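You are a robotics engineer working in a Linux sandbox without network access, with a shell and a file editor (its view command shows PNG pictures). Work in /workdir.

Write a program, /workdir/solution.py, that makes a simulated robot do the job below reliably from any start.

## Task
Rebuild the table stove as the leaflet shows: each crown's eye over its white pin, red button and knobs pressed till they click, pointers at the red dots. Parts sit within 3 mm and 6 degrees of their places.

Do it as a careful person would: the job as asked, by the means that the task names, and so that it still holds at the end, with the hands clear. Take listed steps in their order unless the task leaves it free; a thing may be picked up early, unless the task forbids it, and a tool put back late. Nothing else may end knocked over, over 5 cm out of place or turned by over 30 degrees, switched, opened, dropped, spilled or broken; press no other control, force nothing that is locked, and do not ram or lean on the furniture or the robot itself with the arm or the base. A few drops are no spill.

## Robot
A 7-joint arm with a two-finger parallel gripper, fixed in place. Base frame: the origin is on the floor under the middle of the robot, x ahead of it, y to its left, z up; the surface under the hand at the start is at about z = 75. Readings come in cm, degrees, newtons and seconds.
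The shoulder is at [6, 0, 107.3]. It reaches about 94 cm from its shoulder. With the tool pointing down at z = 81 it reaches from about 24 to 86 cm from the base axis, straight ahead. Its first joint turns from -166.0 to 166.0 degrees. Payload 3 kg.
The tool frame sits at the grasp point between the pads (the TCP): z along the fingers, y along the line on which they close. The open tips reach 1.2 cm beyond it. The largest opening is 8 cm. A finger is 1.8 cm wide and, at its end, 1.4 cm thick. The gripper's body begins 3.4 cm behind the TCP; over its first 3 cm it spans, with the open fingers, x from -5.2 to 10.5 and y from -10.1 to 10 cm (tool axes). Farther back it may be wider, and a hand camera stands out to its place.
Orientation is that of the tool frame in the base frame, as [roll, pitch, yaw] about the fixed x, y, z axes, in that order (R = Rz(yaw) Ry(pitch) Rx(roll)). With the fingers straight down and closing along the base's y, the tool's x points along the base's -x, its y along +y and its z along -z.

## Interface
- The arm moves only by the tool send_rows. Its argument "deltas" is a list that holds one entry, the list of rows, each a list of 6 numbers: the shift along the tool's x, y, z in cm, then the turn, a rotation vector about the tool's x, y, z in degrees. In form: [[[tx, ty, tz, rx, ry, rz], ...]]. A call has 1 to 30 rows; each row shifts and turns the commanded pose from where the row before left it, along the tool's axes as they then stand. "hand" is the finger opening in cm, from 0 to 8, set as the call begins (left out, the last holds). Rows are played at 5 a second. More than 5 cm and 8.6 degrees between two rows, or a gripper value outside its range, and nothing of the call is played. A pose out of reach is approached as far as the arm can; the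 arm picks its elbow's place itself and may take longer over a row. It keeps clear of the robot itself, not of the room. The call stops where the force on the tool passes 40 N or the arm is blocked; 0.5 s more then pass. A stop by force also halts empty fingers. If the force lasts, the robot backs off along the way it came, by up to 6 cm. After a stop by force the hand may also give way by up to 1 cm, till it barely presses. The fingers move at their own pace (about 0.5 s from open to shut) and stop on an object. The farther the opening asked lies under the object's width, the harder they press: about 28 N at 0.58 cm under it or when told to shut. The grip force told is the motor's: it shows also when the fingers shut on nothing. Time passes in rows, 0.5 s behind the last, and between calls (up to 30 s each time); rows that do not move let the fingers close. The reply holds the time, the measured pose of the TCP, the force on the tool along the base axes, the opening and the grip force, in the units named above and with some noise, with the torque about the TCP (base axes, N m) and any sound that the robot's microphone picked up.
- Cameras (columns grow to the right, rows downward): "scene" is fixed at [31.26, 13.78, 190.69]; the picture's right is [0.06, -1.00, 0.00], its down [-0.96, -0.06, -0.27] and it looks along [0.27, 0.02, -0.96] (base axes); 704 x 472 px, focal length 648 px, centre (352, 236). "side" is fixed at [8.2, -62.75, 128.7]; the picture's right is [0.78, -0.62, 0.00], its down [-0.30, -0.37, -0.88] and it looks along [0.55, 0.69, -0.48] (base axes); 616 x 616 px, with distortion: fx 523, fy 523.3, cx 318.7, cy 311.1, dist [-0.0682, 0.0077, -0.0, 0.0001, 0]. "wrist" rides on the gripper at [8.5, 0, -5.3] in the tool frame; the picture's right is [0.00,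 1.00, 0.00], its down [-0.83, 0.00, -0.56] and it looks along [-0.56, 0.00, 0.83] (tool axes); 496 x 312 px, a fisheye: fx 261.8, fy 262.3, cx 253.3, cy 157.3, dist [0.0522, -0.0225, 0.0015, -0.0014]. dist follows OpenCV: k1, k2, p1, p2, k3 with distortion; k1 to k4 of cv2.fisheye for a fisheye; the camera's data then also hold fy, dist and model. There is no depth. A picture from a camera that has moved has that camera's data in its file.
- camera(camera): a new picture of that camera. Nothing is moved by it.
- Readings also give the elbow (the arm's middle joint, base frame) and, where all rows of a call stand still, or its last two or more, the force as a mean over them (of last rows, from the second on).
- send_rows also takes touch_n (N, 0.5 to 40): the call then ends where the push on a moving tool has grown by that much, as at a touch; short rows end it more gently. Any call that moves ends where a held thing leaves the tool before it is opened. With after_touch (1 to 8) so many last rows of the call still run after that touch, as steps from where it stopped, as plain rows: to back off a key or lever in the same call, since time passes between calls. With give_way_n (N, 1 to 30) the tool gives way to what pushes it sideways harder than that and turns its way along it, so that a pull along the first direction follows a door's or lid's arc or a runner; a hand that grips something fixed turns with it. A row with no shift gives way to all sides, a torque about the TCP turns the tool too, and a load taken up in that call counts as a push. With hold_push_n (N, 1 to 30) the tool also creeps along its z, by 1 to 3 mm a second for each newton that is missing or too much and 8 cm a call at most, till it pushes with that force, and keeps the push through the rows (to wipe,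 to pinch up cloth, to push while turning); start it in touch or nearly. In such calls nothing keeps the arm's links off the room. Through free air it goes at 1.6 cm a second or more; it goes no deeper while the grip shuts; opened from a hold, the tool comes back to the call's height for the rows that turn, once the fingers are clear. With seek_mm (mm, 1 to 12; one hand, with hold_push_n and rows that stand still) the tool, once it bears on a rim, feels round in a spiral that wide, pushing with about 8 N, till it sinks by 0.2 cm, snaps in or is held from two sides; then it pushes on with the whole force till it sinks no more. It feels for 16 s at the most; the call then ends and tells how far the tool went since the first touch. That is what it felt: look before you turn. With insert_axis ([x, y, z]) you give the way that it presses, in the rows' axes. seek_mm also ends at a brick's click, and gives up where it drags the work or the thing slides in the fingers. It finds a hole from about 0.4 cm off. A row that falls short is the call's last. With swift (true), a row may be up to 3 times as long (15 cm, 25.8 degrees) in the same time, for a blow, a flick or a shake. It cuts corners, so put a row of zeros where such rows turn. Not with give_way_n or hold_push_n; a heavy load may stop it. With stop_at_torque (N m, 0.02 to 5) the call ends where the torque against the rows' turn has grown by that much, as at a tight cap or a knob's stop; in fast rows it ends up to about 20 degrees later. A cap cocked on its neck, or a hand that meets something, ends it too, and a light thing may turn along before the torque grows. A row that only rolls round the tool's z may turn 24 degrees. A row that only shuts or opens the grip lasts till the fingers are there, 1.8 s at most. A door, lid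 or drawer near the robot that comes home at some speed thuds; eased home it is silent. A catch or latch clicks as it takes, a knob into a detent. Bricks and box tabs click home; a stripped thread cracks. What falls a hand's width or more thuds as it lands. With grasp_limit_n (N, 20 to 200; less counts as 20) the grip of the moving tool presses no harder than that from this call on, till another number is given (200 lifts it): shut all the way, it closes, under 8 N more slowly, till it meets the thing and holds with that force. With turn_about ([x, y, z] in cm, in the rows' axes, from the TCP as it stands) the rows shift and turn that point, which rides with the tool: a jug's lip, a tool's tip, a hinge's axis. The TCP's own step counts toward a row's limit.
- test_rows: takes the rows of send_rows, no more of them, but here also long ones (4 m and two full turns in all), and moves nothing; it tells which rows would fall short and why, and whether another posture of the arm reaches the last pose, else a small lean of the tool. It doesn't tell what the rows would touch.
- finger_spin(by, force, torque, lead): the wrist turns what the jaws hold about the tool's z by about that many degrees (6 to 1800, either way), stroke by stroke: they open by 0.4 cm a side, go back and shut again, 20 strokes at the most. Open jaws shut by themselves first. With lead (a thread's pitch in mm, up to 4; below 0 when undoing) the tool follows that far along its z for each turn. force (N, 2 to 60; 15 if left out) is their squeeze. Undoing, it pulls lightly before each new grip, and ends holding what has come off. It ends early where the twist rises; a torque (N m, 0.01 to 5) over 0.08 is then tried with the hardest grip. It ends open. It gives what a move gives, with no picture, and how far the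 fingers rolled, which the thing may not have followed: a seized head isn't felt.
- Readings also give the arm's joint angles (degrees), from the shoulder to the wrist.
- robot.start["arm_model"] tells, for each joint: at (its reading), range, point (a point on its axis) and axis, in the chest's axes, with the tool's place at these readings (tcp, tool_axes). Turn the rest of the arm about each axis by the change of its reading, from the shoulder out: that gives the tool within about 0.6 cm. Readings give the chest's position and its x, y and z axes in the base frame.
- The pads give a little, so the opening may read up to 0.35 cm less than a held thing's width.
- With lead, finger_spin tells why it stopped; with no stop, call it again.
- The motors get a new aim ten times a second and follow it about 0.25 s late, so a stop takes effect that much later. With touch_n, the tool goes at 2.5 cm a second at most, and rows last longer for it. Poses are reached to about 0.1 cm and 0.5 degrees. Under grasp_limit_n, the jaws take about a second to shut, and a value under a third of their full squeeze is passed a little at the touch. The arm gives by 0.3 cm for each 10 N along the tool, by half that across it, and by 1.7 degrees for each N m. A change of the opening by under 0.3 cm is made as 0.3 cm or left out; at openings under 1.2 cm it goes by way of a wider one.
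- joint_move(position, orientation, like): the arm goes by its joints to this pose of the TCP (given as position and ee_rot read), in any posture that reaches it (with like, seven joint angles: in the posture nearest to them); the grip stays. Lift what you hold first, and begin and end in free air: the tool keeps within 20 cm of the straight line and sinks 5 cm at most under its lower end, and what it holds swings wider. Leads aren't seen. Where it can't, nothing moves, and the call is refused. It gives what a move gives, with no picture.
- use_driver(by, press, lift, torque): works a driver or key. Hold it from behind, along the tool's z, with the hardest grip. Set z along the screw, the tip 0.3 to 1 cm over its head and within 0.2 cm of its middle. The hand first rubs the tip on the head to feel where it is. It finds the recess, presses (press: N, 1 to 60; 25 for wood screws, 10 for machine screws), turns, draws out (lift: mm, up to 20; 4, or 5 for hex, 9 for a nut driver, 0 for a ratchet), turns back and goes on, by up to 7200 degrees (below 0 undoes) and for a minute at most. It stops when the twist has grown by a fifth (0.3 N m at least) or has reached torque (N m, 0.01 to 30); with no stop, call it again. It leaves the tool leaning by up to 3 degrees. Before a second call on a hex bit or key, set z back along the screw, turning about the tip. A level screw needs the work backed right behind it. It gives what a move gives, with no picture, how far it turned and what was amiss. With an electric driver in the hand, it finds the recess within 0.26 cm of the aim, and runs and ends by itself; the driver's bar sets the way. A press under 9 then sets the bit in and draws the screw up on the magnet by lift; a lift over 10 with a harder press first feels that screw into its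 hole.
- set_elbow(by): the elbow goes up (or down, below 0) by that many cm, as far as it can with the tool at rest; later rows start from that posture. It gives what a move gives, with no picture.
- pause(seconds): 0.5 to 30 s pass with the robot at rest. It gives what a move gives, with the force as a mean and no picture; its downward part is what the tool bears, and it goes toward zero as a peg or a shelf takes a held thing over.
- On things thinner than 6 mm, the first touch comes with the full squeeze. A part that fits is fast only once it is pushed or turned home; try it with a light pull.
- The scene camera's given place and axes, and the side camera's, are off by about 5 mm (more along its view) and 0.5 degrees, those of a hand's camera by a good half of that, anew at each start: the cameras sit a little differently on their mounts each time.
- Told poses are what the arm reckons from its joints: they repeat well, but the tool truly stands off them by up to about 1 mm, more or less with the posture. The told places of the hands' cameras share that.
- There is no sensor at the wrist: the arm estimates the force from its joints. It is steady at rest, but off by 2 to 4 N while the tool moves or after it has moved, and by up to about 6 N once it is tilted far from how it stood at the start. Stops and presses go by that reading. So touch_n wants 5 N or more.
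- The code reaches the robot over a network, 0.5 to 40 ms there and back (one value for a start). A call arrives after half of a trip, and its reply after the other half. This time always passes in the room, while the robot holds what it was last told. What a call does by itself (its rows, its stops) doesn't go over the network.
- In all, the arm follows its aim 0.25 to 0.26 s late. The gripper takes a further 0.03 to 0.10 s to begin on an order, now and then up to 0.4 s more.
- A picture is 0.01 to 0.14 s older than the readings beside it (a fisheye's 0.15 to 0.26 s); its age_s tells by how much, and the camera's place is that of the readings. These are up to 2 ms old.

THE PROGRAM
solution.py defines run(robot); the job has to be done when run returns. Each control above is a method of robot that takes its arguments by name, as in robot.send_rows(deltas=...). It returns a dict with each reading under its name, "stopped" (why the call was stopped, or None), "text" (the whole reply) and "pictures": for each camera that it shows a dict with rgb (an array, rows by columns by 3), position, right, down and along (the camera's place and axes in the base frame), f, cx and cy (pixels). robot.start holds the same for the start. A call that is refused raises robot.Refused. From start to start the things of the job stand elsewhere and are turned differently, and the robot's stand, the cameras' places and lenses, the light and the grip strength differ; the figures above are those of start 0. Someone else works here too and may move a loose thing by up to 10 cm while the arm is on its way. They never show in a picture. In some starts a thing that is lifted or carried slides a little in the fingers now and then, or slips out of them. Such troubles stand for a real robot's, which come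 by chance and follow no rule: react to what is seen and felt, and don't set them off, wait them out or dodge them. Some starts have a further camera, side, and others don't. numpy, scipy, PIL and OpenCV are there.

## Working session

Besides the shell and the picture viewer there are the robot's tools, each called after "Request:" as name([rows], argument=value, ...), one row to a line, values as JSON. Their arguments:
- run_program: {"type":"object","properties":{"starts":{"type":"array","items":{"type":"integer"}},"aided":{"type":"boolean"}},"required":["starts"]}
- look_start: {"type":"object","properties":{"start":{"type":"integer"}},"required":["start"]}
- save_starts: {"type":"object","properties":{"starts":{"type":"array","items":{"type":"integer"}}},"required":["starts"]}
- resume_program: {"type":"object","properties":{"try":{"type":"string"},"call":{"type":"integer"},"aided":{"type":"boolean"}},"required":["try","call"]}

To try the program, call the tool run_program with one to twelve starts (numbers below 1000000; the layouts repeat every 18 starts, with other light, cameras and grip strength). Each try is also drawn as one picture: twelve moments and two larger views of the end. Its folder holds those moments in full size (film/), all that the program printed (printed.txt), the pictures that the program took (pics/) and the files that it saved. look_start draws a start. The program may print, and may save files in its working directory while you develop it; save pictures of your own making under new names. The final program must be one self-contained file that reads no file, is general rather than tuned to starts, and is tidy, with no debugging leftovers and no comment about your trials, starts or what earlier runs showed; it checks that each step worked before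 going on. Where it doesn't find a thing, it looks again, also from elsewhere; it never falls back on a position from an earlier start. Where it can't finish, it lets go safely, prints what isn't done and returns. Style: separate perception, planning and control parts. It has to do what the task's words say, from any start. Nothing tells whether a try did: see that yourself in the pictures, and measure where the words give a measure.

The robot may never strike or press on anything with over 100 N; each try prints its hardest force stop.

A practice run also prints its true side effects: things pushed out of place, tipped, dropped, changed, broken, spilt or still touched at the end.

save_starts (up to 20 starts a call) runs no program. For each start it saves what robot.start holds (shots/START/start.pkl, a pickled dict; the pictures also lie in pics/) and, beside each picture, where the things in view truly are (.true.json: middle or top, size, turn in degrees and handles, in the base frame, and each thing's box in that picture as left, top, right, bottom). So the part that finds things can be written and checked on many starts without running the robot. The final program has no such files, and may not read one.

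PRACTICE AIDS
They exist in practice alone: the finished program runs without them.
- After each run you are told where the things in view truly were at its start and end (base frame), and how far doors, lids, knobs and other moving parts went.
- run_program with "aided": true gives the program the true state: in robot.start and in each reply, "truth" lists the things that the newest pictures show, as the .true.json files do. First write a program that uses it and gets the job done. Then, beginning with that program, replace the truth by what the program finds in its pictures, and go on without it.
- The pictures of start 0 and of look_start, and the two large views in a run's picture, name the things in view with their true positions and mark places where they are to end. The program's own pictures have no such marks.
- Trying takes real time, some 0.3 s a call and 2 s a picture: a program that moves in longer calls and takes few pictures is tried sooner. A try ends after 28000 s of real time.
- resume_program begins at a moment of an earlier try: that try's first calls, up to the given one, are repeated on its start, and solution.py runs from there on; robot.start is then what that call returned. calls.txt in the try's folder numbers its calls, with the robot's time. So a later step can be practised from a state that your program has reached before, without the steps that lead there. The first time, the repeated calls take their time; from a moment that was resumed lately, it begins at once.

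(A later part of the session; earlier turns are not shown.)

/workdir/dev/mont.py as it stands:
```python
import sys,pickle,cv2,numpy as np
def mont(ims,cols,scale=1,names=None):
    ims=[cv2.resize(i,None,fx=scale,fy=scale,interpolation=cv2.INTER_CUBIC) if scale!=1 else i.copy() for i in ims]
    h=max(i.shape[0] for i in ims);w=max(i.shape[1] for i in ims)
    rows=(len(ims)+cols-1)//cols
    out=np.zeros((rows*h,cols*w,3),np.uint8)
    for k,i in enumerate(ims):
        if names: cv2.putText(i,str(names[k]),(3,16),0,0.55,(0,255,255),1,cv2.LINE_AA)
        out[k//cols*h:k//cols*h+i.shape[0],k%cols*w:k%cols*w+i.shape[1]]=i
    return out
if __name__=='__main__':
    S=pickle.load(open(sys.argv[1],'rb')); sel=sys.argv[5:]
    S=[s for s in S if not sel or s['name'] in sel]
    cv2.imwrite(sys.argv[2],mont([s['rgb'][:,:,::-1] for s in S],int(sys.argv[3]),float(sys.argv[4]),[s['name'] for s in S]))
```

```bash
cd /workdir && cat src/e_planning.py
```

```text
# ============================================================================
# Planning: postures, clearances, viewpoints, grasps and paths
# ============================================================================

DOWN = pose(rotation=np.diag([-1.0, 1.0, -1.0]))
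UPPER_ARM, FOREARM, FOREARM_KINK = 32.66, 39.28, 12.1
WRIST_BACK, WRIST_ASIDE, WRIST_RADIUS = 20.7, 8.8, 6.5
ROLL_LIMITS = (-209, 119)
TRAVEL_MARGIN = 1.5
ROW_SHIFT, ROW_TURN = 4.0, 8.0


def penalty(value, limit, easy):
    """Nothing on the easy side, rising to 1 at the limit, and endless beyond it."""
    share = (value - easy) / (limit - easy)
    return math.inf if share > 1 else max(share, 0.0) ** 2


def lean_and_heading(tool):
    """Split the tool's orientation into a lean from the vertical and the heading of its camera."""
    axis = np.cross(-UP, tool[:3, 2])
    lean = unit(axis) * math.radians(angle_between(-UP, tool[:3, 2]))
    return lean, yaw_of(twist(np.r_[0, 0, 0, -lean]) @ tool @ DOWN)


class Posture:
    """The arm with its elbow up and the tool at a given pose."""

    def __init__(self, shoulder, tool):
        axis = tool[:3, 2]
        flange = tool[:3, 3] - WRIST_BACK * axis
        outward = unit((flange - shoulder) * [1, 1, 0])
        aside = outward
        for _ in range(4):
            self.wrist = flange - WRIST_ASIDE * aside
            line = self.wrist - shoulder
            self.reach = np.linalg.norm(line)
            cosine = (self.reach ** 2 + FOREARM ** 2 - UPPER_ARM ** 2) / (2 * self.reach * FOREARM)
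            pitch = math.asin(line[2] / self.reach) - math.acos(min(cosine, 1.0)) - math.radians(FOREARM_KINK)
            forearm = unit(line * [1, 1, 0]) * math.cos(pitch) + UP * math.sin(pitch)
            aside = unit(forearm - axis * (forearm @ axis))
        self.bend = angle_between(forearm, axis)
        self.swivel = angle_between(aside, outward - axis * (outward @ axis))
        roll = math.degrees(math.atan2(aside @ tool[:3, 1], -aside @ tool[:3, 0]))
        self.roll = wrap(roll - np.mean(ROLL_LIMITS)) + np.mean(ROLL_LIMITS)
        self.bearing = math.degrees(math.atan2(outward[1], outward[0]))
        self.cost = (penalty(self.reach, 70.7, 68.0) + penalty(self.reach, 28, 36)
                     + penalty(self.bend, 14, 30) + penalty(self.swivel, 60, 25)
                     + penalty(self.roll, ROLL_LIMITS[0] + 10, ROLL_LIMITS[0] + 35)
                     + penalty(self.roll, ROLL_LIMITS[1] - 10, ROLL_LIMITS[1] - 35))


@functools.cache
def cloud_of(model, step):
    return model.skin(step)


class Room:
    """What the hand has to keep clear of."""

    TABLE = Model([Box((-200, -200, -50), (200, 200, 0))])
    FENCE = Model([Box((-90, -25, -5), (-61, 60, 90)), Box((61, -25, -5), (90, 60, 90)),
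                   Box((-90, 36, -5), (90, 60, 90))])

    def __init__(self, workplace, shoulder, *without):
        self.shoulder = shoulder
        bodies = workplace.bodies(*without)
        self.bulky = [(self.TABLE, shift(z=TABLE_LEVEL)), (STOVE_BODY, workplace.stove)]
        if workplace.board is not None:
            self.bulky += [(BOARD, workplace.board), (self.FENCE, workplace.board)]
        self.clouds = [carry(T, cloud_of(model, 0.7 if model is STOVE_BODY else 0.35)) for model, T in bodies]
        self.top = max(cloud[:, 2].max() for cloud in self.clouds)
        if workplace.leaflet is not None:
            self.bulky.append((LEAFLET, workplace.leaflet))
            self.clouds.append(carry(workplace.leaflet, cloud_of(LEAFLET, 1.0)))
        self.extents = [(cloud.min(0), cloud.max(0)) for cloud in self.clouds]

    def clearances(self, model, T):
        """Distances, up to 1.5 cm, between a model at pose T and each thing near it."""
        points = carry(T, cloud_of(model, 3.0))
        found = [body.distance(carry(inverse(B), points), 1.5).min() for body, B in self.bulky]
        low, high, back = points.min(0) - 1.5, points.max(0) + 1.5, inverse(T)
        for cloud, (least, most) in zip(self.clouds, self.extents):
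            if (least < high).all() and (most > low).all():
                near = cloud[((cloud > low) & (cloud < high)).all(1)]
                found.append(model.distance(carry(back, near), 1.5).min(initial=1.5))
        return found

    def arm_clearances(self, tool):
        wrist = Posture(self.shoulder, tool).wrist[None]
        return [*self.clearances(PALM, tool),
                *(body.distance(carry(inverse(B), wrist), 9)[0] - WRIST_RADIUS for body, B in self.bulky)]

    def is_free(self, tool, opening, margin):
        return min(self.arm_clearances(tool) + self.clearances(fingers(round(opening, 1)), tool)) > margin

    def cost(self, tool, opening, least=0.1):
        """Grows as the hand gets near things; the fingers may come as near as `least`."""
        cost = sum(penalty(c, 0.25, 1.2) for c in self.arm_clearances(tool))
        if cost < math.inf:
            cost += sum(penalty(c, least, 0.7) for c in self.clearances(fingers(round(opening, 1)), tool)) / 2
        return cost


def backed_off(tool, distance):
    """The tool drawn back as steeply as it can without moving across its fingers."""
    across = tool[:3, 1]
    return pose(unit(UP - across * across[2]) * distance) @ tool


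def viewpoints(room, mount, point, distance, tilts, heading):
    """Tool poses from which the wrist camera looks at a point from different sides, one for each tilt."""
    stove_back = inverse(room.bulky[1][1])
    around = carry(stove_back, point + 2.0 * np.array([q[:3, 0] for q in QUARTERS]))
    aim = inverse(pose(carry(mount, (0, -1.0, distance))))
    chosen = []
    for wanted in tilts:
        options = []
        for azimuth, tilt in itertools.product(range(0, 360, 15), {wanted, wanted + 12, wanted + 24, wanted - 12}):
            tool = pose(point) @ turn("z", azimuth) @ turn("y", -tilt) @ DOWN @ aim
            apart = min([abs(wrap(azimuth - other)) for other, _ in chosen], default=180)
            cost = (Posture(room.shoulder, tool).cost + abs(tilt - wanted) / 20
                    + 3 * penalty(apart, 0, 90) + abs(wrap(azimuth - heading)) / 400)
            if cost < math.inf:
                cost += 4 * STOVE_BODY.hides(around, carry(stove_back @ tool, mount[:3, 3])).mean()
                options.append((cost, azimuth, tool))
        for _, azimuth, tool in sorted(options, key=lambda option: option[0]):
            if room.is_free(tool, 8.0, 1.4):
                chosen.append((azimuth, tool))
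                heading = azimuth
                break
    return [tool for _, tool in chosen]


class Grasp(NamedTuple):
    """The tool's pose in a part's frame, as the fingers close and once the part hangs in them."""
    take: np.ndarray
    hold: np.ndarray
    width: float
    opening: float
    cost: float


class Plan(NamedTuple):
    """A grasp, and the one of a part's twin poses that it is meant for."""
    cost: float
    grasp: Grasp
    source: np.ndarray


def pinch(frame, tip, tilt, width, gap_each_side, cost=0.0):
    """Pads that close along the frame's y on its z axis, the middle of their tips at height `tip`."""
    tool = frame @ shift(z=tip) @ turn("y", tilt) @ DOWN @ shift(z=-1.2)
    return Grasp(tool, tool, width, width + 2 * gap_each_side, cost + (tilt / 30) ** 2)


def ring_grasps():
    """Pinches on the sloping wall; once lifted, the wall lies flat against the pads."""
    for flip, (lean, tip, cost) in itertools.product((0, 180), ((15, 0.8, 0.0), (7, 0.72, 0.3), (0, 0.7, 0.6))):
        take = shift(0, -5.55, tip) @ turn("x", lean) @ turn("z", flip) @ DOWN @ shift(z=-1.2)
        hold = shift(0, -5.89, 1.86) @ turn("x", 29) @ turn("z", flip) @ DOWN
        yield Grasp(take, hold, 0.15, 2.2, cost)


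def support_grasps():
    """Pinches on the corner of a post and its arm, best with the camera over the support."""
    for flip, tilt in itertools.product((0, 180), range(-36, 37, 6)):
        corner = QUARTERS[0] @ shift(6.55 + 0.015 * tilt * (1 if flip else -1)) @ turn("z", flip)
        yield pinch(corner, 2.75 + abs(tilt) / 80, tilt, 0.68, 0.7, 1.0 if flip else 0.0)


def crown_grasps(kind):
    """Pinches across the crown, clear of its eye and best with the eye in the camera's sight."""
    eye = Model(kind.model.solids[1:]).skin(0.3)
    for angle, tilt in itertools.product(range(0, 360, 5), range(-36, 37, 4)):
        grasp = pinch(turn("z", angle), 1.15, tilt, 2 * kind.radius, 0.4, 0.3 * (0 < angle < 180))
        clearance = fingers(grasp.width).distance(carry(inverse(grasp.take), eye), 1.0).min()
        if clearance > 0.15:
            yield grasp._replace(cost=grasp.cost + penalty(clearance, 0.15, 0.7))


def lid_grasps(kind):
    return (pinch(np.eye(4), 0.55, tilt, 2 * kind.radius, 0.5) for tilt in range(-28, 29, 4))


def knob_grasps():
    """Pinches on the bar: across it or, failing that, along it."""
    for angle, tilt in itertools.product(range(0, 360, 90), range(-30, 31, 6)):
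        across = angle % 180 == 90
        yield pinch(turn("z", angle), 1.55, tilt, 1.2 if across else 3.4, 0.6, 0.0 if across else 2.0)


def button_grasps():
    """Pinches across the button; the slanted ones also take it when it lies on its side."""
    return (pinch(np.eye(4), 0.5 + abs(tilt) / 120, tilt, 1.8, 0.6) for tilt in range(-48, 49, 6))


def with_sidesteps(grasps):
    """The grasps, and the same with the pads moved sideways to get past something close by."""
    return [g._replace(take=g.take @ shift(x), hold=g.hold @ shift(x), cost=g.cost + 3 * abs(x))
            for g in grasps for x in (0, -0.35, 0.35)]


GRASPS = {RING: list(ring_grasps()), SUPPORT: list(support_grasps()),
          KNOB: with_sidesteps(knob_grasps()), BUTTON: with_sidesteps(button_grasps()),
          **{kind: list(crown_grasps(kind)) for kind in (LARGE_CROWN, SMALL_CROWN)},
          **{kind: with_sidesteps(lid_grasps(kind)) for kind in (LARGE_LID, SMALL_LID)}}


def twins(kind, T):
    """The poses in which a part looks as it does at T."""
    return [T @ turn("z", angle) for angle in range(0, 360, kind.period or 10)]


def release_opening(grasp):
    return max(grasp.width + 0.9, 1.3)


def easiest(room, poses, grip, opening, bound=math.inf, least=0.1):
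    """The cost of the easiest of a part's poses for a hand at `grip`, and that pose."""
    options = sorted(((Posture(room.shoulder, T @ grip).cost, T) for T in poses), key=lambda option: option[0])
    best = None
    for cost, T in options:
        if cost >= bound:
            break
        cost += room.cost(T @ grip, opening, least)
        if cost < bound:
            above = backed_off(T @ grip, 4.0)
            cost += room.cost(above, opening) + Posture(room.shoulder, above).cost
        if cost < bound:
            bound, best = cost, T
    return (math.inf, None) if best is None else (bound, best)


def plan_release(room, kind, targets, grasp, bound=math.inf):
    """The easiest of the target poses to let a part go in, and its cost."""
    least = -0.45 if kind is RING else 0.05
    return easiest(room, targets, grasp.hold, release_opening(grasp), bound, least)


def plan_grasp(room, part, targets, shunned=()):
    """The easiest way to take a part and bring it to one of the target poses."""
    bound, best = math.inf, Plan(math.inf, None, None)
    for grasp in sorted(GRASPS[part.kind], key=lambda g: g.cost):
        if grasp.cost >= bound:
            break
        poses = [T for T in twins(part.kind, part.pose) if lean_of(T @ grasp.take @ DOWN) < 65
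                 and all(gap(T @ grasp.take, tool)[1] > 12 or gap(T @ grasp.take, tool)[0] > 2 for tool in shunned)]
        taking, source = easiest(room, poses, grasp.take, grasp.opening, bound - grasp.cost)
        if source is not None:
            placing, _ = plan_release(room, part.kind, targets, grasp, bound - grasp.cost - taking)
            if placing < math.inf:
                bound = grasp.cost + taking + placing
                best = Plan(bound, grasp, source)
    return best


def free_spots(workplace, room, part):
    """Level, empty places in easy reach where a part can be set down, the nearest first."""
    rim = (part.kind.radius + 1) * np.array([T[:3, 0] for T in QUARTERS])
    obstacles = np.vstack([cloud[::7, :2] for cloud in room.clouds])
    spots = []
    for spot in workplace.spots(4.0):
        levels, on_board = workplace.ground(spot + rim), carry(inverse(workplace.board), spot)
        if (np.ptp(levels) < 0.1 and 45 < np.linalg.norm((spot - room.shoulder)[:2]) < 68
                and -32 < on_board[1] < 8 and abs(on_board[0]) < 45
                and np.linalg.norm(obstacles - spot[:2], axis=1).min() > part.kind.radius + 6):
            spots.append(shift(*spot[:2], levels[0]))
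    return sorted(spots, key=lambda T: gap(T, part.pose)[0])


def restings(kind, spot):
    """Poses on a spot from which a part comes to stand upright."""
    leans = [turn("y", degrees) for degrees in ((0, -18, 18) if kind is BUTTON else (0,))]
    return [spot @ turn("z", yaw) @ shift(z=-carry(lean, kind.cloud)[:, 2].min()) @ lean
            for lean in leans for yaw in range(0, 360, 20)]


def straight(start, goal, step=ROW_SHIFT, step_turn=ROW_TURN):
    """Poses along a straight line, one for each row."""
    distance, angle = gap(start, goal)
    count = max(1, math.ceil(distance / step), math.ceil(angle / step_turn))
    return [blend(start, goal, (k + 1) / count) for k in range(count)]


def sweep(shoulder, start, roll, goal):
    """Poses from start to goal that turn the hand the way round that its last joint allows."""
    (lean0, heading0), (lean1, heading1) = lean_and_heading(start), lean_and_heading(goal)
    first, last = Posture(shoulder, start), Posture(shoulder, goal)
    wanted = wrap(last.bearing - first.bearing) - (last.roll - roll)
    swing = wanted + wrap(heading1 - heading0 - wanted)
    angle = abs(swing) + math.degrees(np.linalg.norm(lean1 - lean0))
    count = max(1, math.ceil(gap(start, goal)[0] / ROW_SHIFT), math.ceil(angle / ROW_TURN))
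    return [twist(np.r_[start[:3, 3] + s * (goal[:3, 3] - start[:3, 3]), lean0 + s * (lean1 - lean0)])
            @ turn("z", heading0 + s * swing) @ DOWN for s in np.arange(1, count + 1) / count]


def route(room, start, roll, goal, opening, load=None):
    """Legs that rise, cross above everything and come down to the goal; None if there is no way.

    `load` is the model of a held part and its pose in the tool's frame.
    """
    points = [cloud_of(PALM, 3.0), cloud_of(fingers(round(opening, 1)), 3.0)]
    points = np.vstack(points + ([carry(load[1], cloud_of(load[0], 1.0))] if load else []))
    hang = max(-(points @ T[2, :3]).min() for T in [start, *sweep(room.shoulder, start, roll, goal)])
    for level in room.top + TRAVEL_MARGIN + hang + np.arange(0, 25, 4):
        first, last = (shift(z=max(0.0, level - T[2, 3])) @ T for T in (start, goal))
        crossing = sweep(room.shoulder, first, roll, last)
        if all(room.is_free(T, opening, 1.0) and (not load or min(room.clearances(load[0], T @ load[1])) > 1.0)
               for T in crossing[:-1]):
            legs = [straight(start, first), crossing, straight(last, goal)]
            return [leg for leg, begin in zip(legs, (start, first, last)) if max(gap(begin, leg[-1])) > 0.3]
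    return None


def parking(bearing):
    """A pose beside the robot, where the arm hides nothing from the scene camera."""
    return turn("z", bearing) @ shift(42, 0, 112) @ DOWN
```

```bash
cd /workdir && cat src/f_control.py src/g_task.py
```

```text
# ============================================================================
# Control: moving, touching and gripping
# ============================================================================

TOUCH_FORCE, PRESS_FORCE = 6.0, 30.0
GIVE = 0.035  # cm by which the arm yields for each newton along the tool


class Setback(Exception):
    """A step did not go as planned."""


class Arm:
    def __init__(self, robot):
        self.robot, self.state = robot, robot.start
        chest = pose(robot.start["chest position"], np.array(robot.start["chest axes"]).T)
        self.shoulder = carry(chest, robot.start["arm_model"]["point"][1])
        self.opening = robot.start["grip_width"]

    @property
    def pose(self):
        return pose(self.state["position"], Rotation.from_euler("xyz", self.state["ee_rot"], degrees=True).as_matrix())

    @property
    def roll(self):
        return self.state["joint angles"][6]

    @property
    def width(self):
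        return self.state["grip_width"]

    def heard(self, *words):
        return any(word in str(self.state.get("heard", "")) for word in words)

    def play(self, poses, **options):
        """Go through the poses, a row for each; False if the robot stopped on the way."""
        steps = [untwist(inverse(A) @ B) for A, B in zip([self.pose, *poses], poses)]
        rows = [[*map(float, step[:3]), *map(math.degrees, step[3:])] for step in steps]
        for first in range(0, len(rows), 30):
            self.state = self.robot.send_rows(deltas=[rows[first:first + 30]], **options)
            if self.state["stopped"]:
                return False
        return True

    def follow(self, poses, **options):
        """Go through poses in free air."""
        if not self.play(poses, **options):
            raise Setback(f"the arm was stopped ({self.state['stopped']})")
        distance, angle = gap(self.pose, poses[-1])
        if distance > 1.0 or angle > 4:
            raise Setback("the arm fell short of its goal")

    def settle(self, goal, step=2.0):
        """Go to a pose in free air as exactly as the arm can."""
        self.follow(straight(self.pose, goal, step))
        distance, angle = gap(self.pose, goal)
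        if distance > 0.06 or angle > 0.3:
            self.follow([goal])

    def rest(self):
        """Stand still; returns the mean force on the tool."""
        self.play([self.pose] * 3)
        return np.array(self.state.get("mean force", self.state["force"]))

    def grip(self, opening):
        self.opening = opening
        self.play([self.pose] * 4, hand=float(opening))

    def feel(self, way, step, force=TOUCH_FORCE):
        """Move by the vector `way` until something is touched; True if it was."""
        start = self.pose
        return not self.play(straight(start, pose(way) @ start, step), touch_n=force)

    def press_until_click(self, direction, idle):
        """Push harder step by step; True at the click."""
        for _ in range(10):
            self.play([pose(direction * 0.08 * k) @ self.pose for k in (1, 2)])
            if self.heard("snap", "click"):
                return True
            if self.state["stopped"] or (idle - self.state["force"]) @ direction > PRESS_FORCE:
                break
        return False

    def ease(self, direction, idle):
        """Take the push along a direction off the tool."""
        push = (idle - self.state["force"]) @ direction
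        if push > 4:
            self.play([pose(-direction * GIVE * (push - 3)) @ self.pose])


class Cameras:
    def __init__(self, robot, arm):
        self.robot, self.arm = robot, arm
        self.mount = inverse(arm.pose) @ View(robot.start["pictures"]["wrist"]).told
        self.corrections = {}

    def view(self, name):
        return View(self.robot.camera(camera=name)["pictures"][name], self.corrections.get(name))

    def wrist(self):
        """A wrist picture taken at rest, with the fingers masked out."""
        self.arm.rest()
        return self.view("wrist").behind([(finger_shadow(self.arm.width), self.arm.pose)])
# ============================================================================
# The job: look, take, carry, seat and check each part in turn
# ============================================================================

ATTEMPTS = 7
ENTRY = {RING: 0.5, LARGE_CROWN: 0.9, SMALL_CROWN: 0.9, LARGE_LID: 0.7, SMALL_LID: 0.7,
         SUPPORT: 0.7, KNOB: 1.4, BUTTON: 1.0}  # height over its seat at which a part begins to engage
CLICKING = (KNOB, BUTTON)
NUDGES = [(0, 0), (0, 0), (0.1, 0), (-0.1, 0), (0, 0.1), (0, -0.1)]


def misplacement(part, stove):
    """How far a part is off its seat: sideways (cm), in height at its rim (cm) and in turn (degrees)."""
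    error = inverse(stove @ part.seat) @ part.pose
    height = abs(error[2, 3]) + part.kind.radius * math.sin(math.radians(min(lean_of(error), 90)))
    twisted = abs(wrap(yaw_of(error), part.kind.period)) if part.kind.period else 0.0
    return np.array([math.hypot(*carry(error, part.kind.middle)[:2]), height, twisted])


class Job:
    def __init__(self, robot):
        self.arm = Arm(robot)
        self.cameras = Cameras(robot, self.arm)
        self.place = Workplace()
        self.first_view = View(robot.start["pictures"]["scene"])
        self.held = self.grasp = self.goal = None
        self.shunned, self.side = [], -1

    # ---- getting about ------------------------------------------------------

    def room(self, *without):
        return Room(self.place, self.arm.shoulder, self.held, *without)

    def travel(self, goal):
        load = self.held and (self.held.kind.model, inverse(self.grasp.hold))
        legs = route(self.room(), self.arm.pose, self.arm.roll, goal, self.arm.width, load)
        if legs is None:
            raise Setback("there is no free way")
        for leg in legs:
            self.arm.follow(leg)
            self.check_grip()

    def park(self):
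        """Move the arm out of the scene camera's sight."""
        if self.place.board is None:
            ahead = carry(self.first_view.frame, (0, 0, 110))
            goal = parking(math.degrees(math.atan2(ahead[1], ahead[0])) + 75 * self.side)
            self.arm.follow(straight(self.arm.pose, shift(z=max(0, 110 - self.arm.pose[2, 3])) @ self.arm.pose))
            self.arm.follow(sweep(self.arm.shoulder, self.arm.pose, self.arm.roll, goal))
        else:
            self.travel(parking(yaw_of(self.place.board) + 90 + 65 * self.side))

    # ---- looking -------------------------------------------------------------

    def views_of(self, point, distance, tilts):
        views = []
        heading = lean_and_heading(self.arm.pose)[1]
        for tool in viewpoints(self.room(), self.cameras.mount, point, distance, tilts, heading):
            self.travel(tool)
            views.append(self.cameras.wrist())
        if not views:
            raise Setback("no viewpoint is in reach")
        return views

    def read_furniture(self, view, stove):
        """Note the stove, the board and the leaflet as a scene picture shows them."""
        board = find_board(view, stove)
        if board.score < CREDIBLE and self.place.board is None:
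            raise Setback("the board is not to be seen")
        if board.score >= CREDIBLE:
            self.place.board = board.pose
        self.place.move_stove(stove)
        leaflet = find_leaflet(view, self.place.board)
        self.place.leaflet = leaflet.pose if leaflet.score > CREDIBLE else leaflet_stand(self.place.board)

    def get_bearings(self):
        """Find the stove, then calibrate both cameras on it."""
        view = self.first_view
        for _ in range(4):
            try:
                stove = find_stove(view)
                if stove.score < CREDIBLE:
                    raise Setback("the stove is not to be seen")
                self.read_furniture(view, stove.pose)
                self.calibrate_wrist_camera()
                self.calibrate_scene_camera()
                return True
            except Setback as setback:
                print(f"Looking again: {setback}.")
                self.park()
                self.side = -self.side
                view = self.cameras.view("scene")
        return False

    def calibrate_wrist_camera(self):
        self.arm.grip(8.0)
        views = self.views_of(self.place.stove[:3, 3], 25, (0, -20, 20, 0, 20, -20))
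        rough = best_fits(FITTINGS, [self.place.stove], views, 3.0, leeway(1, 1, 1, 2, 2, 3), 2, reaches=COARSE)[0]
        stove, correction = calibrate(views, rough.pose)
        if len(views) < 3 or min(rate(FITTINGS, stove, [view]) for view in views) < CREDIBLE:
            raise Setback("the stove is not where it was seen")
        self.cameras.corrections["wrist"] = correction
        self.place.move_stove(stove)

    def calibrate_scene_camera(self):
        self.park()
        view, stove = self.cameras.view("scene"), self.place.stove
        seen = best_fits(FITTINGS, [stove], [view], 3.5, leeway(2, 2, 1.5, 0.01, 0.01, 1))[0]
        if seen.score < CREDIBLE:
            raise Setback("the stove is not where it was seen")
        view.place(stove @ inverse(seen.pose) @ view.frame)
        self.cameras.corrections["scene"] = inverse(view.told) @ view.frame
        self.read_furniture(view, stove)
        self.place.take_stock(view)

    def survey(self):
        """Look over the whole table again."""
        self.park()
        view = self.cameras.view("scene")
        stove = self.place.stove
        if rate(FITTINGS, fit(FITTINGS, stove, [view], leeway(0.1, 0.1, 0.1, 0.1, 0.1, 0.2)).pose,
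                [view.behind(self.place.seated_bodies())]) < CREDIBLE:
            self.find_moved_stove(view)
        self.place.take_stock(view, self.held)
        return view

    def find_moved_stove(self, view):
        found = find_stove(view)
        if found.score < FAINT:
            raise Setback("the stove is not to be seen")
        self.read_furniture(view, found.pose)
        views = [v.behind(self.place.seated_bodies()) for v in self.views_of(found.pose[:3, 3], 28, (0, 0))]
        close = best_fits(FITTINGS, [found.pose], views, 2.0, leeway(1, 1, 1, 2, 2, 3), 2, reaches=COARSE, least=0.2)[0]
        if close.score < CREDIBLE:
            raise Setback("the stove is not where it was seen")
        self.place.move_stove(close.pose)

    def track_stove(self, views, part):
        """Measure the stove anew around a part's seat; False if it isn't there."""
        views = [view.behind(self.place.part_bodies()) for view in views]
        found = fit(FITTINGS, self.place.stove, views, leeway(0.15, 0.15, 0.1, 0.15, 0.15, 0.3), part.seat, least=0.1)
        if found.score < CONVINCING:
            found = max(found, best_fits(FITTINGS, [self.place.stove], views, 2.0, leeway(1, 1, 0.4, 2, 2, 3),
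                                         about=part.seat, reaches=COARSE, least=0.1)[0], key=lambda f: f.score)
        if found.score >= CREDIBLE:
            self.place.move_stove(found.pose)
        return found.score >= CREDIBLE

    def examine(self, part, point):
        """Look closely at a point from two sides; True if the part is there."""
        self.arm.grip(8.0)
        views = self.views_of(point, 17 + part.kind.radius, (0, 0))
        found = find_near(part, point, [view.behind(self.place.fixed_bodies(part)) for view in views], self.place)
        expected = part.pose is not None and gap(found.pose, part.pose)[0] < 0.7
        if found.score < (FAINT if expected else CREDIBLE):
            return False
        part.pose = found.pose
        return True

    def locate(self, part):
        """Find a loose part: where it was last seen, else wherever the scene camera suggests."""
        if part.pose is not None and self.examine(part, carry(part.pose, part.kind.middle)):
            return
        part.pose = None
        view = self.survey()
        for point in self.place.candidates(part, view):
            if self.examine(part, point):
                return
        part.pose, self.side = None, -self.side
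        raise Setback("it is not to be seen")

    # ---- taking and holding ----------------------------------------------------

    def take(self, part, plan):
        """Pick up a part and measure how it sits in the fingers."""
        _, grasp, part.pose = plan
        self.travel(backed_off(part.pose @ grasp.take, 4.0))
        view = self.cameras.wrist().behind(self.place.fixed_bodies(part))
        found = fit(part.kind.model, part.pose, [view], leeway(0.12, 0.12, 0.05, 0.4, 0.4, 0.6), grasp.take, least=0.2)
        if found.score < FAINT:
            raise Setback("it is no longer where it was")
        part.pose = found.pose
        goal = part.pose @ grasp.take
        self.arm.opening = grasp.opening
        self.arm.follow(straight(self.arm.pose, backed_off(goal, 2.5)), hand=float(grasp.opening))
        self.arm.settle(backed_off(goal, 2.4))
        for _ in range(2):
            way = goal[:3, 3] - self.arm.pose[:3, 3]
            if np.linalg.norm(way) > 0.25:
                self.arm.feel(way, 0.25, TOUCH_FORCE + 1)
        if gap(self.arm.pose, goal)[0] > 0.35:
            self.shunned.append(goal)
            raise Setback("the hand met something on its way down")
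        self.arm.grip(0.0)
        if abs(self.arm.width - grasp.width) > (0.8 if part.kind.radius > 5 else 0.4):
            raise Setback("the fingers did not close on it")
        self.held, self.grasp, part.seated = part, grasp, False
        lift = part.pose[:3, 2] if lean_of(part.pose) < 5 else UP
        self.arm.follow(straight(self.arm.pose, pose(lift * 4.5) @ self.arm.pose, 1.2))
        self.check_grip()
        self.look_at_hand()

    def check_grip(self):
        if self.held and self.grasp.width > 0.3 and self.arm.width < self.grasp.width / 2:
            self.held.pose, self.held = None, None
            raise Setback("it slipped out of the fingers")

    def look_at_hand(self):
        """Measure how the part sits in the fingers; returns the picture."""
        view = self.cameras.wrist()
        self.check_grip()
        found = find_in_hand(self.held.kind, self.arm.pose, self.grasp.hold, view)
        if found.score < FAINT:
            raise Setback("it does not sit in the fingers as it should")
        self.held.pose = found.pose
        self.grasp = self.grasp._replace(hold=inverse(found.pose) @ self.arm.pose)
        return view

    def release(self):
        """Open the fingers where they are and draw them clear."""
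        self.held.pose = self.arm.pose @ inverse(self.grasp.hold)
        self.arm.grip(release_opening(self.grasp))
        self.held = None
        self.arm.follow(straight(self.arm.pose, backed_off(self.arm.pose, 5.5), 1.2))

    def set_down(self, spot):
        """Stand the held part on a free spot; False if the hand can't get there."""
        kind = self.held.kind
        _, resting = plan_release(self.room(), kind, restings(kind, spot), self.grasp)
        if resting is None:
            return False
        self.travel(shift(z=2.5) @ resting @ self.grasp.hold)
        idle = self.arm.rest()
        self.arm.feel(-UP * 2.7, 0.2)
        self.arm.ease(-UP, idle)
        self.release()
        return True

    def let_go(self):
        """Get back to an empty, open hand above the work."""
        part = self.held
        try:
            if part and self.arm.width < 0.04:
                part.pose = self.held = None
            elif part:
                self.arm.play(straight(self.arm.pose, shift(z=2.5) @ self.arm.pose, 1.0))
                part.pose = self.arm.pose @ inverse(self.grasp.hold)
                any(self.set_down(spot) for spot in free_spots(self.place, self.room(), part)[:12])
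        except Setback as setback:
            print(f"Setting the {part.name} down: {setback}.")
        if self.held:
            self.arm.feel(-UP * (self.arm.pose[2, 3] - TABLE_LEVEL), 0.4)
            self.held = part.pose = None
        self.arm.grip(min(8.0, max(self.arm.opening, self.arm.width + 1.0, 1.3)))
        self.arm.play(straight(self.arm.pose, backed_off(self.arm.pose, 4.0), 1.2))

    # ---- seating ---------------------------------------------------------------

    def seats(self, part):
        return twins(part.kind, self.place.stove @ part.seat)

    def over_seat(self, part, height):
        """The tool's pose that holds the part at a height over its seat."""
        twin = min(self.seats(part), key=lambda T: gap(T, self.goal)[1])
        if not part.kind.period:
            twin = twin @ turn("z", yaw_of(inverse(twin) @ self.goal))
        return twin @ shift(z=height) @ self.grasp.hold

    def bring_to_seat(self, part):
        """Carry the held part over its seat and make sure of the stove's place."""
        for _ in range(3):
            _, self.goal = plan_release(self.room(), part.kind, self.seats(part), self.grasp)
            if self.goal is None:
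                raise Setback("it can't be seated as it is held")
            clear = self.room().top + TRAVEL_MARGIN - self.goal[2, 3]
            self.travel(self.over_seat(part, max(clear, 3.5)))
            if self.track_stove([self.look_at_hand()], part):
                return
            self.survey()
        raise Setback("the stove is not where it was seen")

    def line_up(self, part):
        """Hold the part just over its seat, judging both in the same picture."""
        height = ENTRY[part.kind] + 0.7
        for _ in range(4):
            self.arm.settle(self.over_seat(part, height))
            if not self.track_stove([self.look_at_hand()], part):
                raise Setback("the stove is not where it was seen")
            distance, angle = gap(self.arm.pose, self.over_seat(part, height))
            if distance < 0.3 and angle < 2:
                return

    def insert(self, part, nudge):
        """Lower the part into its seat by touch; True if it went home."""
        self.arm.settle(shift(*nudge) @ self.over_seat(part, ENTRY[part.kind] + 0.3))
        down, home = -self.place.stove[:3, 2], self.over_seat(part, 0.0)[:3, 3]
        idle = self.arm.rest()
        for force in (TOUCH_FORCE, TOUCH_FORCE + 1):
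            left = (home - self.arm.pose[:3, 3]) @ down
            if left > 0.2:
                self.arm.feel(down * (left + 0.2), 0.1, force)
        done = (home - self.arm.pose[:3, 3]) @ down < 0.4
        if done and part.kind in CLICKING:
            done = self.arm.heard("snap", "click") or self.arm.press_until_click(down, idle)
        self.arm.ease(down, idle)
        return done

    def seat(self, part):
        self.bring_to_seat(part)
        for nudge in NUDGES:
            self.line_up(part)
            if self.insert(part, nudge):
                self.release()
                return
            self.arm.follow(straight(self.arm.pose, pose(self.place.stove[:3, 2] * 1.2) @ self.arm.pose, 0.4))
        raise Setback("it does not go into its seat")

    def sits_well(self, part, views, limits):
        """Judge from pictures whether a part is on its seat."""
        if not self.track_stove(views, part):
            return False
        views = [view.behind(self.place.fixed_bodies(part)) for view in views]
        seat = self.place.stove @ part.seat
        found = fit(part.kind.model, seat, views, leeway(0.3, 0.3, 0.15, 2, 2, 4), pose(part.kind.middle), least=0.15)
        if found.score < CREDIBLE:
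            return False
        part.pose = found.pose
        return bool((misplacement(part, self.place.stove) < limits).all())

    def verify(self, part):
        """Check the seating from where the hand is and, in doubt, from two more sides."""
        self.arm.grip(8.0)
        if self.sits_well(part, [self.cameras.wrist()], (0.2, 0.22, 3.0)):
            return True
        middle = carry(self.place.stove @ part.seat, part.kind.middle)
        return self.sits_well(part, self.views_of(middle, 17 + part.kind.radius, (0, 0)), (0.25, 0.28, 4.5))

    # ---- the leaflet's steps -----------------------------------------------------

    def plan_move(self, part, *without):
        """A way to take a part to a free spot, and that spot."""
        room = self.room(part, *without)
        for spot in free_spots(self.place, room, part)[:12:4]:
            plan = plan_grasp(room, part, restings(part.kind, spot), self.shunned)
            if plan.grasp:
                return plan, spot
        return None

    def move_aside(self, part):
        """Move a part to a free spot; False if there is no way."""
        move = self.plan_move(part)
        if move:
            self.take(part, move[0])
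            if not self.set_down(move[1]):
                raise Setback("it can't be set down as it is held")
        return bool(move)

    def make_room(self, part):
        """For a part that can't be seated from where it lies: move it, or else what is in the way."""
        if self.move_aside(part):
            return
        for other in self.place.neighbours(part):
            if self.plan_move(part, other):
                self.locate(other)
                if self.move_aside(other):
                    return
        self.shunned = []
        raise Setback("no grasp is in reach")

    def install(self, part):
        self.shunned = []
        for _ in range(ATTEMPTS):
            try:
                self.locate(part)
                plan = plan_grasp(self.room(part), part, self.seats(part), self.shunned)
                if plan.grasp is None:
                    self.make_room(part)
                    continue
                self.take(part, plan)
                self.seat(part)
                part.seated = self.verify(part)
                if part.seated:
                    return True
                print(f"The {part.name} does not sit right.")
            except Setback as setback:
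                print(f"The {part.name}: {setback}.")
                self.let_go()
        return False

    def rebuild(self):
        if self.get_bearings():
            for part in self.place.parts:
                if not self.install(part):
                    break


def run(robot):
    job = Job(robot)
    try:
        job.rebuild()
        job.park()
    except (Setback, robot.Refused) as setback:
        print(f"Stopped: {setback}.")
        job.let_go()
    missing = [part.name for part in job.place.parts if not part.seated]
    print(f"Not done: {', '.join(missing)}." if missing else "The stove is rebuilt.")
```

```bash
cd /workdir && cat dev/lib.py dev/tail.py; ls runs; ls runs/010_start2 | head -30
```

```text
import glob,pickle,sys,os,time
sys.path.insert(0,'/workdir/dev')
from mont import mont
for f in sorted(glob.glob('/workdir/src/*.py')): exec(compile(open(f).read(),f,'exec'))
def load(run): return {s['name']:s for s in pickle.load(open(glob.glob(f'/workdir/runs/{run}*/shots.pkl')[0],'rb'))}
def draw(view,items,centre=None,size=None,sc=3,gamma=0.65):
    im=(255*(view.rgb[:,:,::-1]/255.)**gamma).astype(np.uint8)
    o=np.zeros(2)
    if centre is not None:
        c=view.project(np.array(centre,float)); o=np.round(c-size/2)
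        im=cv2.warpAffine(im,np.float32([[1,0,-o[0]],[0,1,-o[1]]]),(size,size))
    im=cv2.resize(im,None,fx=sc,fy=sc,interpolation=cv2.INTER_CUBIC)
    for m,T in items:
        ol=Outline(m,T,view,3.0)
        if not len(ol.points): continue
        ol.search(T,2.0); ms=ol.misses(T)
        for p,me,d in zip(ol.pixels(T),ol.merit,ms):
            col=(0,255,0) if me>0.4 and abs(d)<0.7 else (0,0,255)
            q=((p-o+0.5)*sc-0.5)*8
            cv2.circle(im,(int(q[0]),int(q[1])),6,col,-1,cv2.LINE_AA,3)
    return im
def rect(view,T,half,res):
    hx,hy=(half,half) if np.isscalar(half) else half
    X,Y=np.meshgrid(np.arange(-hx,hx,res),np.arange(hy,-hy,-res))
    return np.clip(sample(view.rgb,view.project(carry(T,np.stack([X,Y,0*X],-1))))[:,:,::-1],0,255).astype(np.uint8)
import json
def st(i): return pickle.load(open(f'/workdir/shots/{i}/start.pkl','rb'))
def truth(i):
    d={}
    for f in glob.glob(f'/workdir/shots/{i}/pics/*.true.json'):
        for t in json.load(open(f))['things']: d[(t['name'],tuple(t['centre']))]=t
    return list(d.values())
def tool_of(p): return pose(p['tcp'],Rotation.from_euler('xyz',p['ee_rot'],degrees=True).as_matrix())
def P(T): return f"({T[0,3]:.2f} {T[1,3]:.2f} {T[2,3]:.2f} yaw {yaw_of(T):.1f} lean {lean_of(T):.1f})"
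def U(T): u=untwist(T); return f"[{u[0]:.2f} {u[1]:.2f} {u[2]:.2f} | {np.degrees(u[3]):.1f} {np.degrees(u[4]):.1f} {np.degrees(u[5]):.1f}]"
def place_of(i):
    d=pickle.load(open('/workdir/dev/places.pkl','rb'))[i]; w=Workplace(); w.stove,w.board,w.leaflet=d['stove'],d['board'],d['leaflet']
    for p,T in zip(w.parts,d['parts']): p.pose=T
    return w
def desc(sh,T):
    p=Posture(sh,T); l,h=lean_and_heading(T); return f"head {h:.0f} lean {np.degrees(np.linalg.norm(l)):.0f} reach {p.reach:.1f} bend {p.bend:.0f} swiv {p.swivel:.0f} roll {p.roll:.0f}"
import re
class Rec:
    def __init__(s,run):
        s.dir=glob.glob(f'/workdir/runs/{run}*')[0]; s.log=pickle.load(open(s.dir+'/rec.pkl','rb')); s.txt=open(s.dir+'/log.txt').read()
        m=re.findall(r'corr \[(.*?)\]',s.txt); u=np.array(m[-1].replace('|','').split(),float) if m else np.zeros(6); s.corr=twist(np.r_[u[:3],np.radians(u[3:])])
    def state(s,i):
        while 'position' not in s.log[i][2]: i-=1
        return s.log[i][2]
    def tool(s,i): r=s.state(i); return pose(r['position'],Rotation.from_euler('xyz',r['ee_rot'],degrees=True).as_matrix())
    def pics(s,a,b): return [i for i in range(a,min(b+1,len(s.log))) if s.log[i][0]=='camera']
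    def view(s,i):
        (n,p),=s.log[i][2]['pictures'].items(); p=dict(p); p['rgb']=cv2.imdecode(p['rgb'],1)
        return View(p,s.corr).behind([(finger_shadow(s.state(i)['grip_width']),s.tool(i))]) if n=='wrist' else View(p)
def grid(ims,n,path='/workdir/v/a.png'):
    ims=list(ims)
    while len(ims)%n: ims.append(0*ims[0])
    cv2.imwrite(path,np.vstack([np.hstack(ims[i:i+n]) for i in range(0,len(ims),n)]))
# ---- development only ----
import pickle, time, sys, traceback
def _P(T): return None if T is None else f"({T[0,3]:.2f} {T[1,3]:.2f} {T[2,3]:.2f} yaw {yaw_of(T):.1f} lean {lean_of(T):.1f})"
def _U(T): u=untwist(T); return f"[{u[0]:.2f} {u[1]:.2f} {u[2]:.2f} | {np.degrees(u[3]):.1f} {np.degrees(u[4]):.1f} {np.degrees(u[5]):.1f}]"
class _Rec:
    def __init__(s,r): s.r=r; s.start=r.start; s.Refused=r.Refused; s.log=[('start',None,r.start)]; s.last=r.start
    def __getattr__(s,n):
        def call(**k):
            out=getattr(s.r,n)(**k); s.log.append((n,k,out))
            if n!='camera':
                s.last=out
                if out.get('stopped') or out.get('heard') or 'short' in out.get('text',''): _say('   !',str(out.get('stopped'))[:60],out.get('heard'),out['position'],out['force'],out['grip_width'], 'SHORT' if 'short' in out['text'] else '')
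            return out
        return call
_R=[None]; _LOG=[]
def _say(*a):
    line=f"#{len(_R[0].log)-1} t{_R[0].last['clock']:.0f} "+' '.join(map(str,a)); _LOG.append(line)
    if _VERBOSE: _print(line)
_VERBOSE=False; _print=print
def print(*a): _say('>>>',*a); _VERBOSE or _print(_LOG[-1])
def _wrap(owner,name,fmt):
    f=getattr(owner,name) if owner else globals()[name]
    def g(*a,**k):
        r=f(*a,**k)
        try: _say(name,fmt(r,*a))
        except Exception as e: _say(name,'fmt',repr(e))
        return r
    if owner: setattr(owner,name,g)
    else: globals()[name]=g
def _desc(T):
    p=Posture(np.array([6,0,107.3]),T); l,h=lean_and_heading(T); return f"head {h:.0f} lean {np.degrees(np.linalg.norm(l)):.0f} reach {p.reach:.1f} bend {p.bend:.0f} roll {p.roll:.0f}"
_wrap(None,'calibrate',lambda r,v,s:f"{len(v)} views stove {_P(r[0])} corr {_U(r[1])} rates {[round(float(rate(FITTINGS,r[0],[x])),2) for x in v]}")
_wrap(Workplace,'take_stock',lambda r,w,*a:'; '.join(f"{p.name} {_P(p.pose)}" for p in w.parts if not p.seated))
_wrap(Job,'examine',lambda r,j,p,pt:f"{p.name} at {np.round(pt,1)} -> {r} {_P(p.pose)}")
_wrap(None,'find_in_hand',lambda r,k,tool,hold,v:f"score {r.score:.2f} change {_U(inverse(hold)@inverse(r.pose)@tool)} width {_R[0].last['grip_width']}")
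_wrap(None,'plan_grasp',lambda r,room,p,*a:f"{p.name} cost {r.cost:.1f} "+(f"{_U(r.grasp.take@DOWN)} {_desc(r.source@r.grasp.take)}" if r.grasp else ''))
_wrap(Job,'insert',lambda r,j,p,n:f"{p.name} {r} left {_U(inverse(j.over_seat(p,0))@j.arm.pose)} {_desc(j.arm.pose)} j7 {j.arm.roll}")
_wrap(Job,'sits_well',lambda r,j,p,v,l:f"{p.name} {r} {_U(inverse(j.place.stove@p.seat)@p.pose)}")
_wrap(Job,'install',lambda r,j,p:f"==== {p.name} {r}")
_fit0=fit; _id0=identify; _depth=[0]
def fit(*a,**k):
    r=_fit0(*a,**k); c=sys._getframe(1).f_code.co_name
    if c in('find_near','take','sits_well','track_stove','survey'): _say('  fit in',c,f"score {r.score:.2f} change {_U(inverse(a[1])@r.pose)}")
    return r
def identify(*a,**k):
    r=_id0(*a,**k)
    if sys._getframe(1).f_code.co_name=='find_near': _say('  identify',f"{len(a[2])} views score {r.score:.2f} {_P(r.pose)}")
    return r
_run=run
def run(robot):
    _R[0]=_Rec(robot); t0=time.process_time()
    try: _run(_R[0])
    except Exception: _print(traceback.format_exc())
    finally:
        _say('cpu',round(time.process_time()-t0))
        open('log.txt','w').write('\n'.join(_LOG)+'\n')
        for n,k,o in _R[0].log:
            for p in o.get('pictures',{}).values(): p['rgb']=cv2.imencode('.png',np.asarray(p['rgb'],np.uint8))[1]
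        pickle.dump(_R[0].log,open('rec.pkl','wb'))
002_start2
003_start1
004_start13
005_start13
006_start13
007_start1
008_start1
009_start13
010_start13
010_start2
calls.txt
film
film.png
log.txt
pics
printed.txt
rec.pkl
solution.py
```

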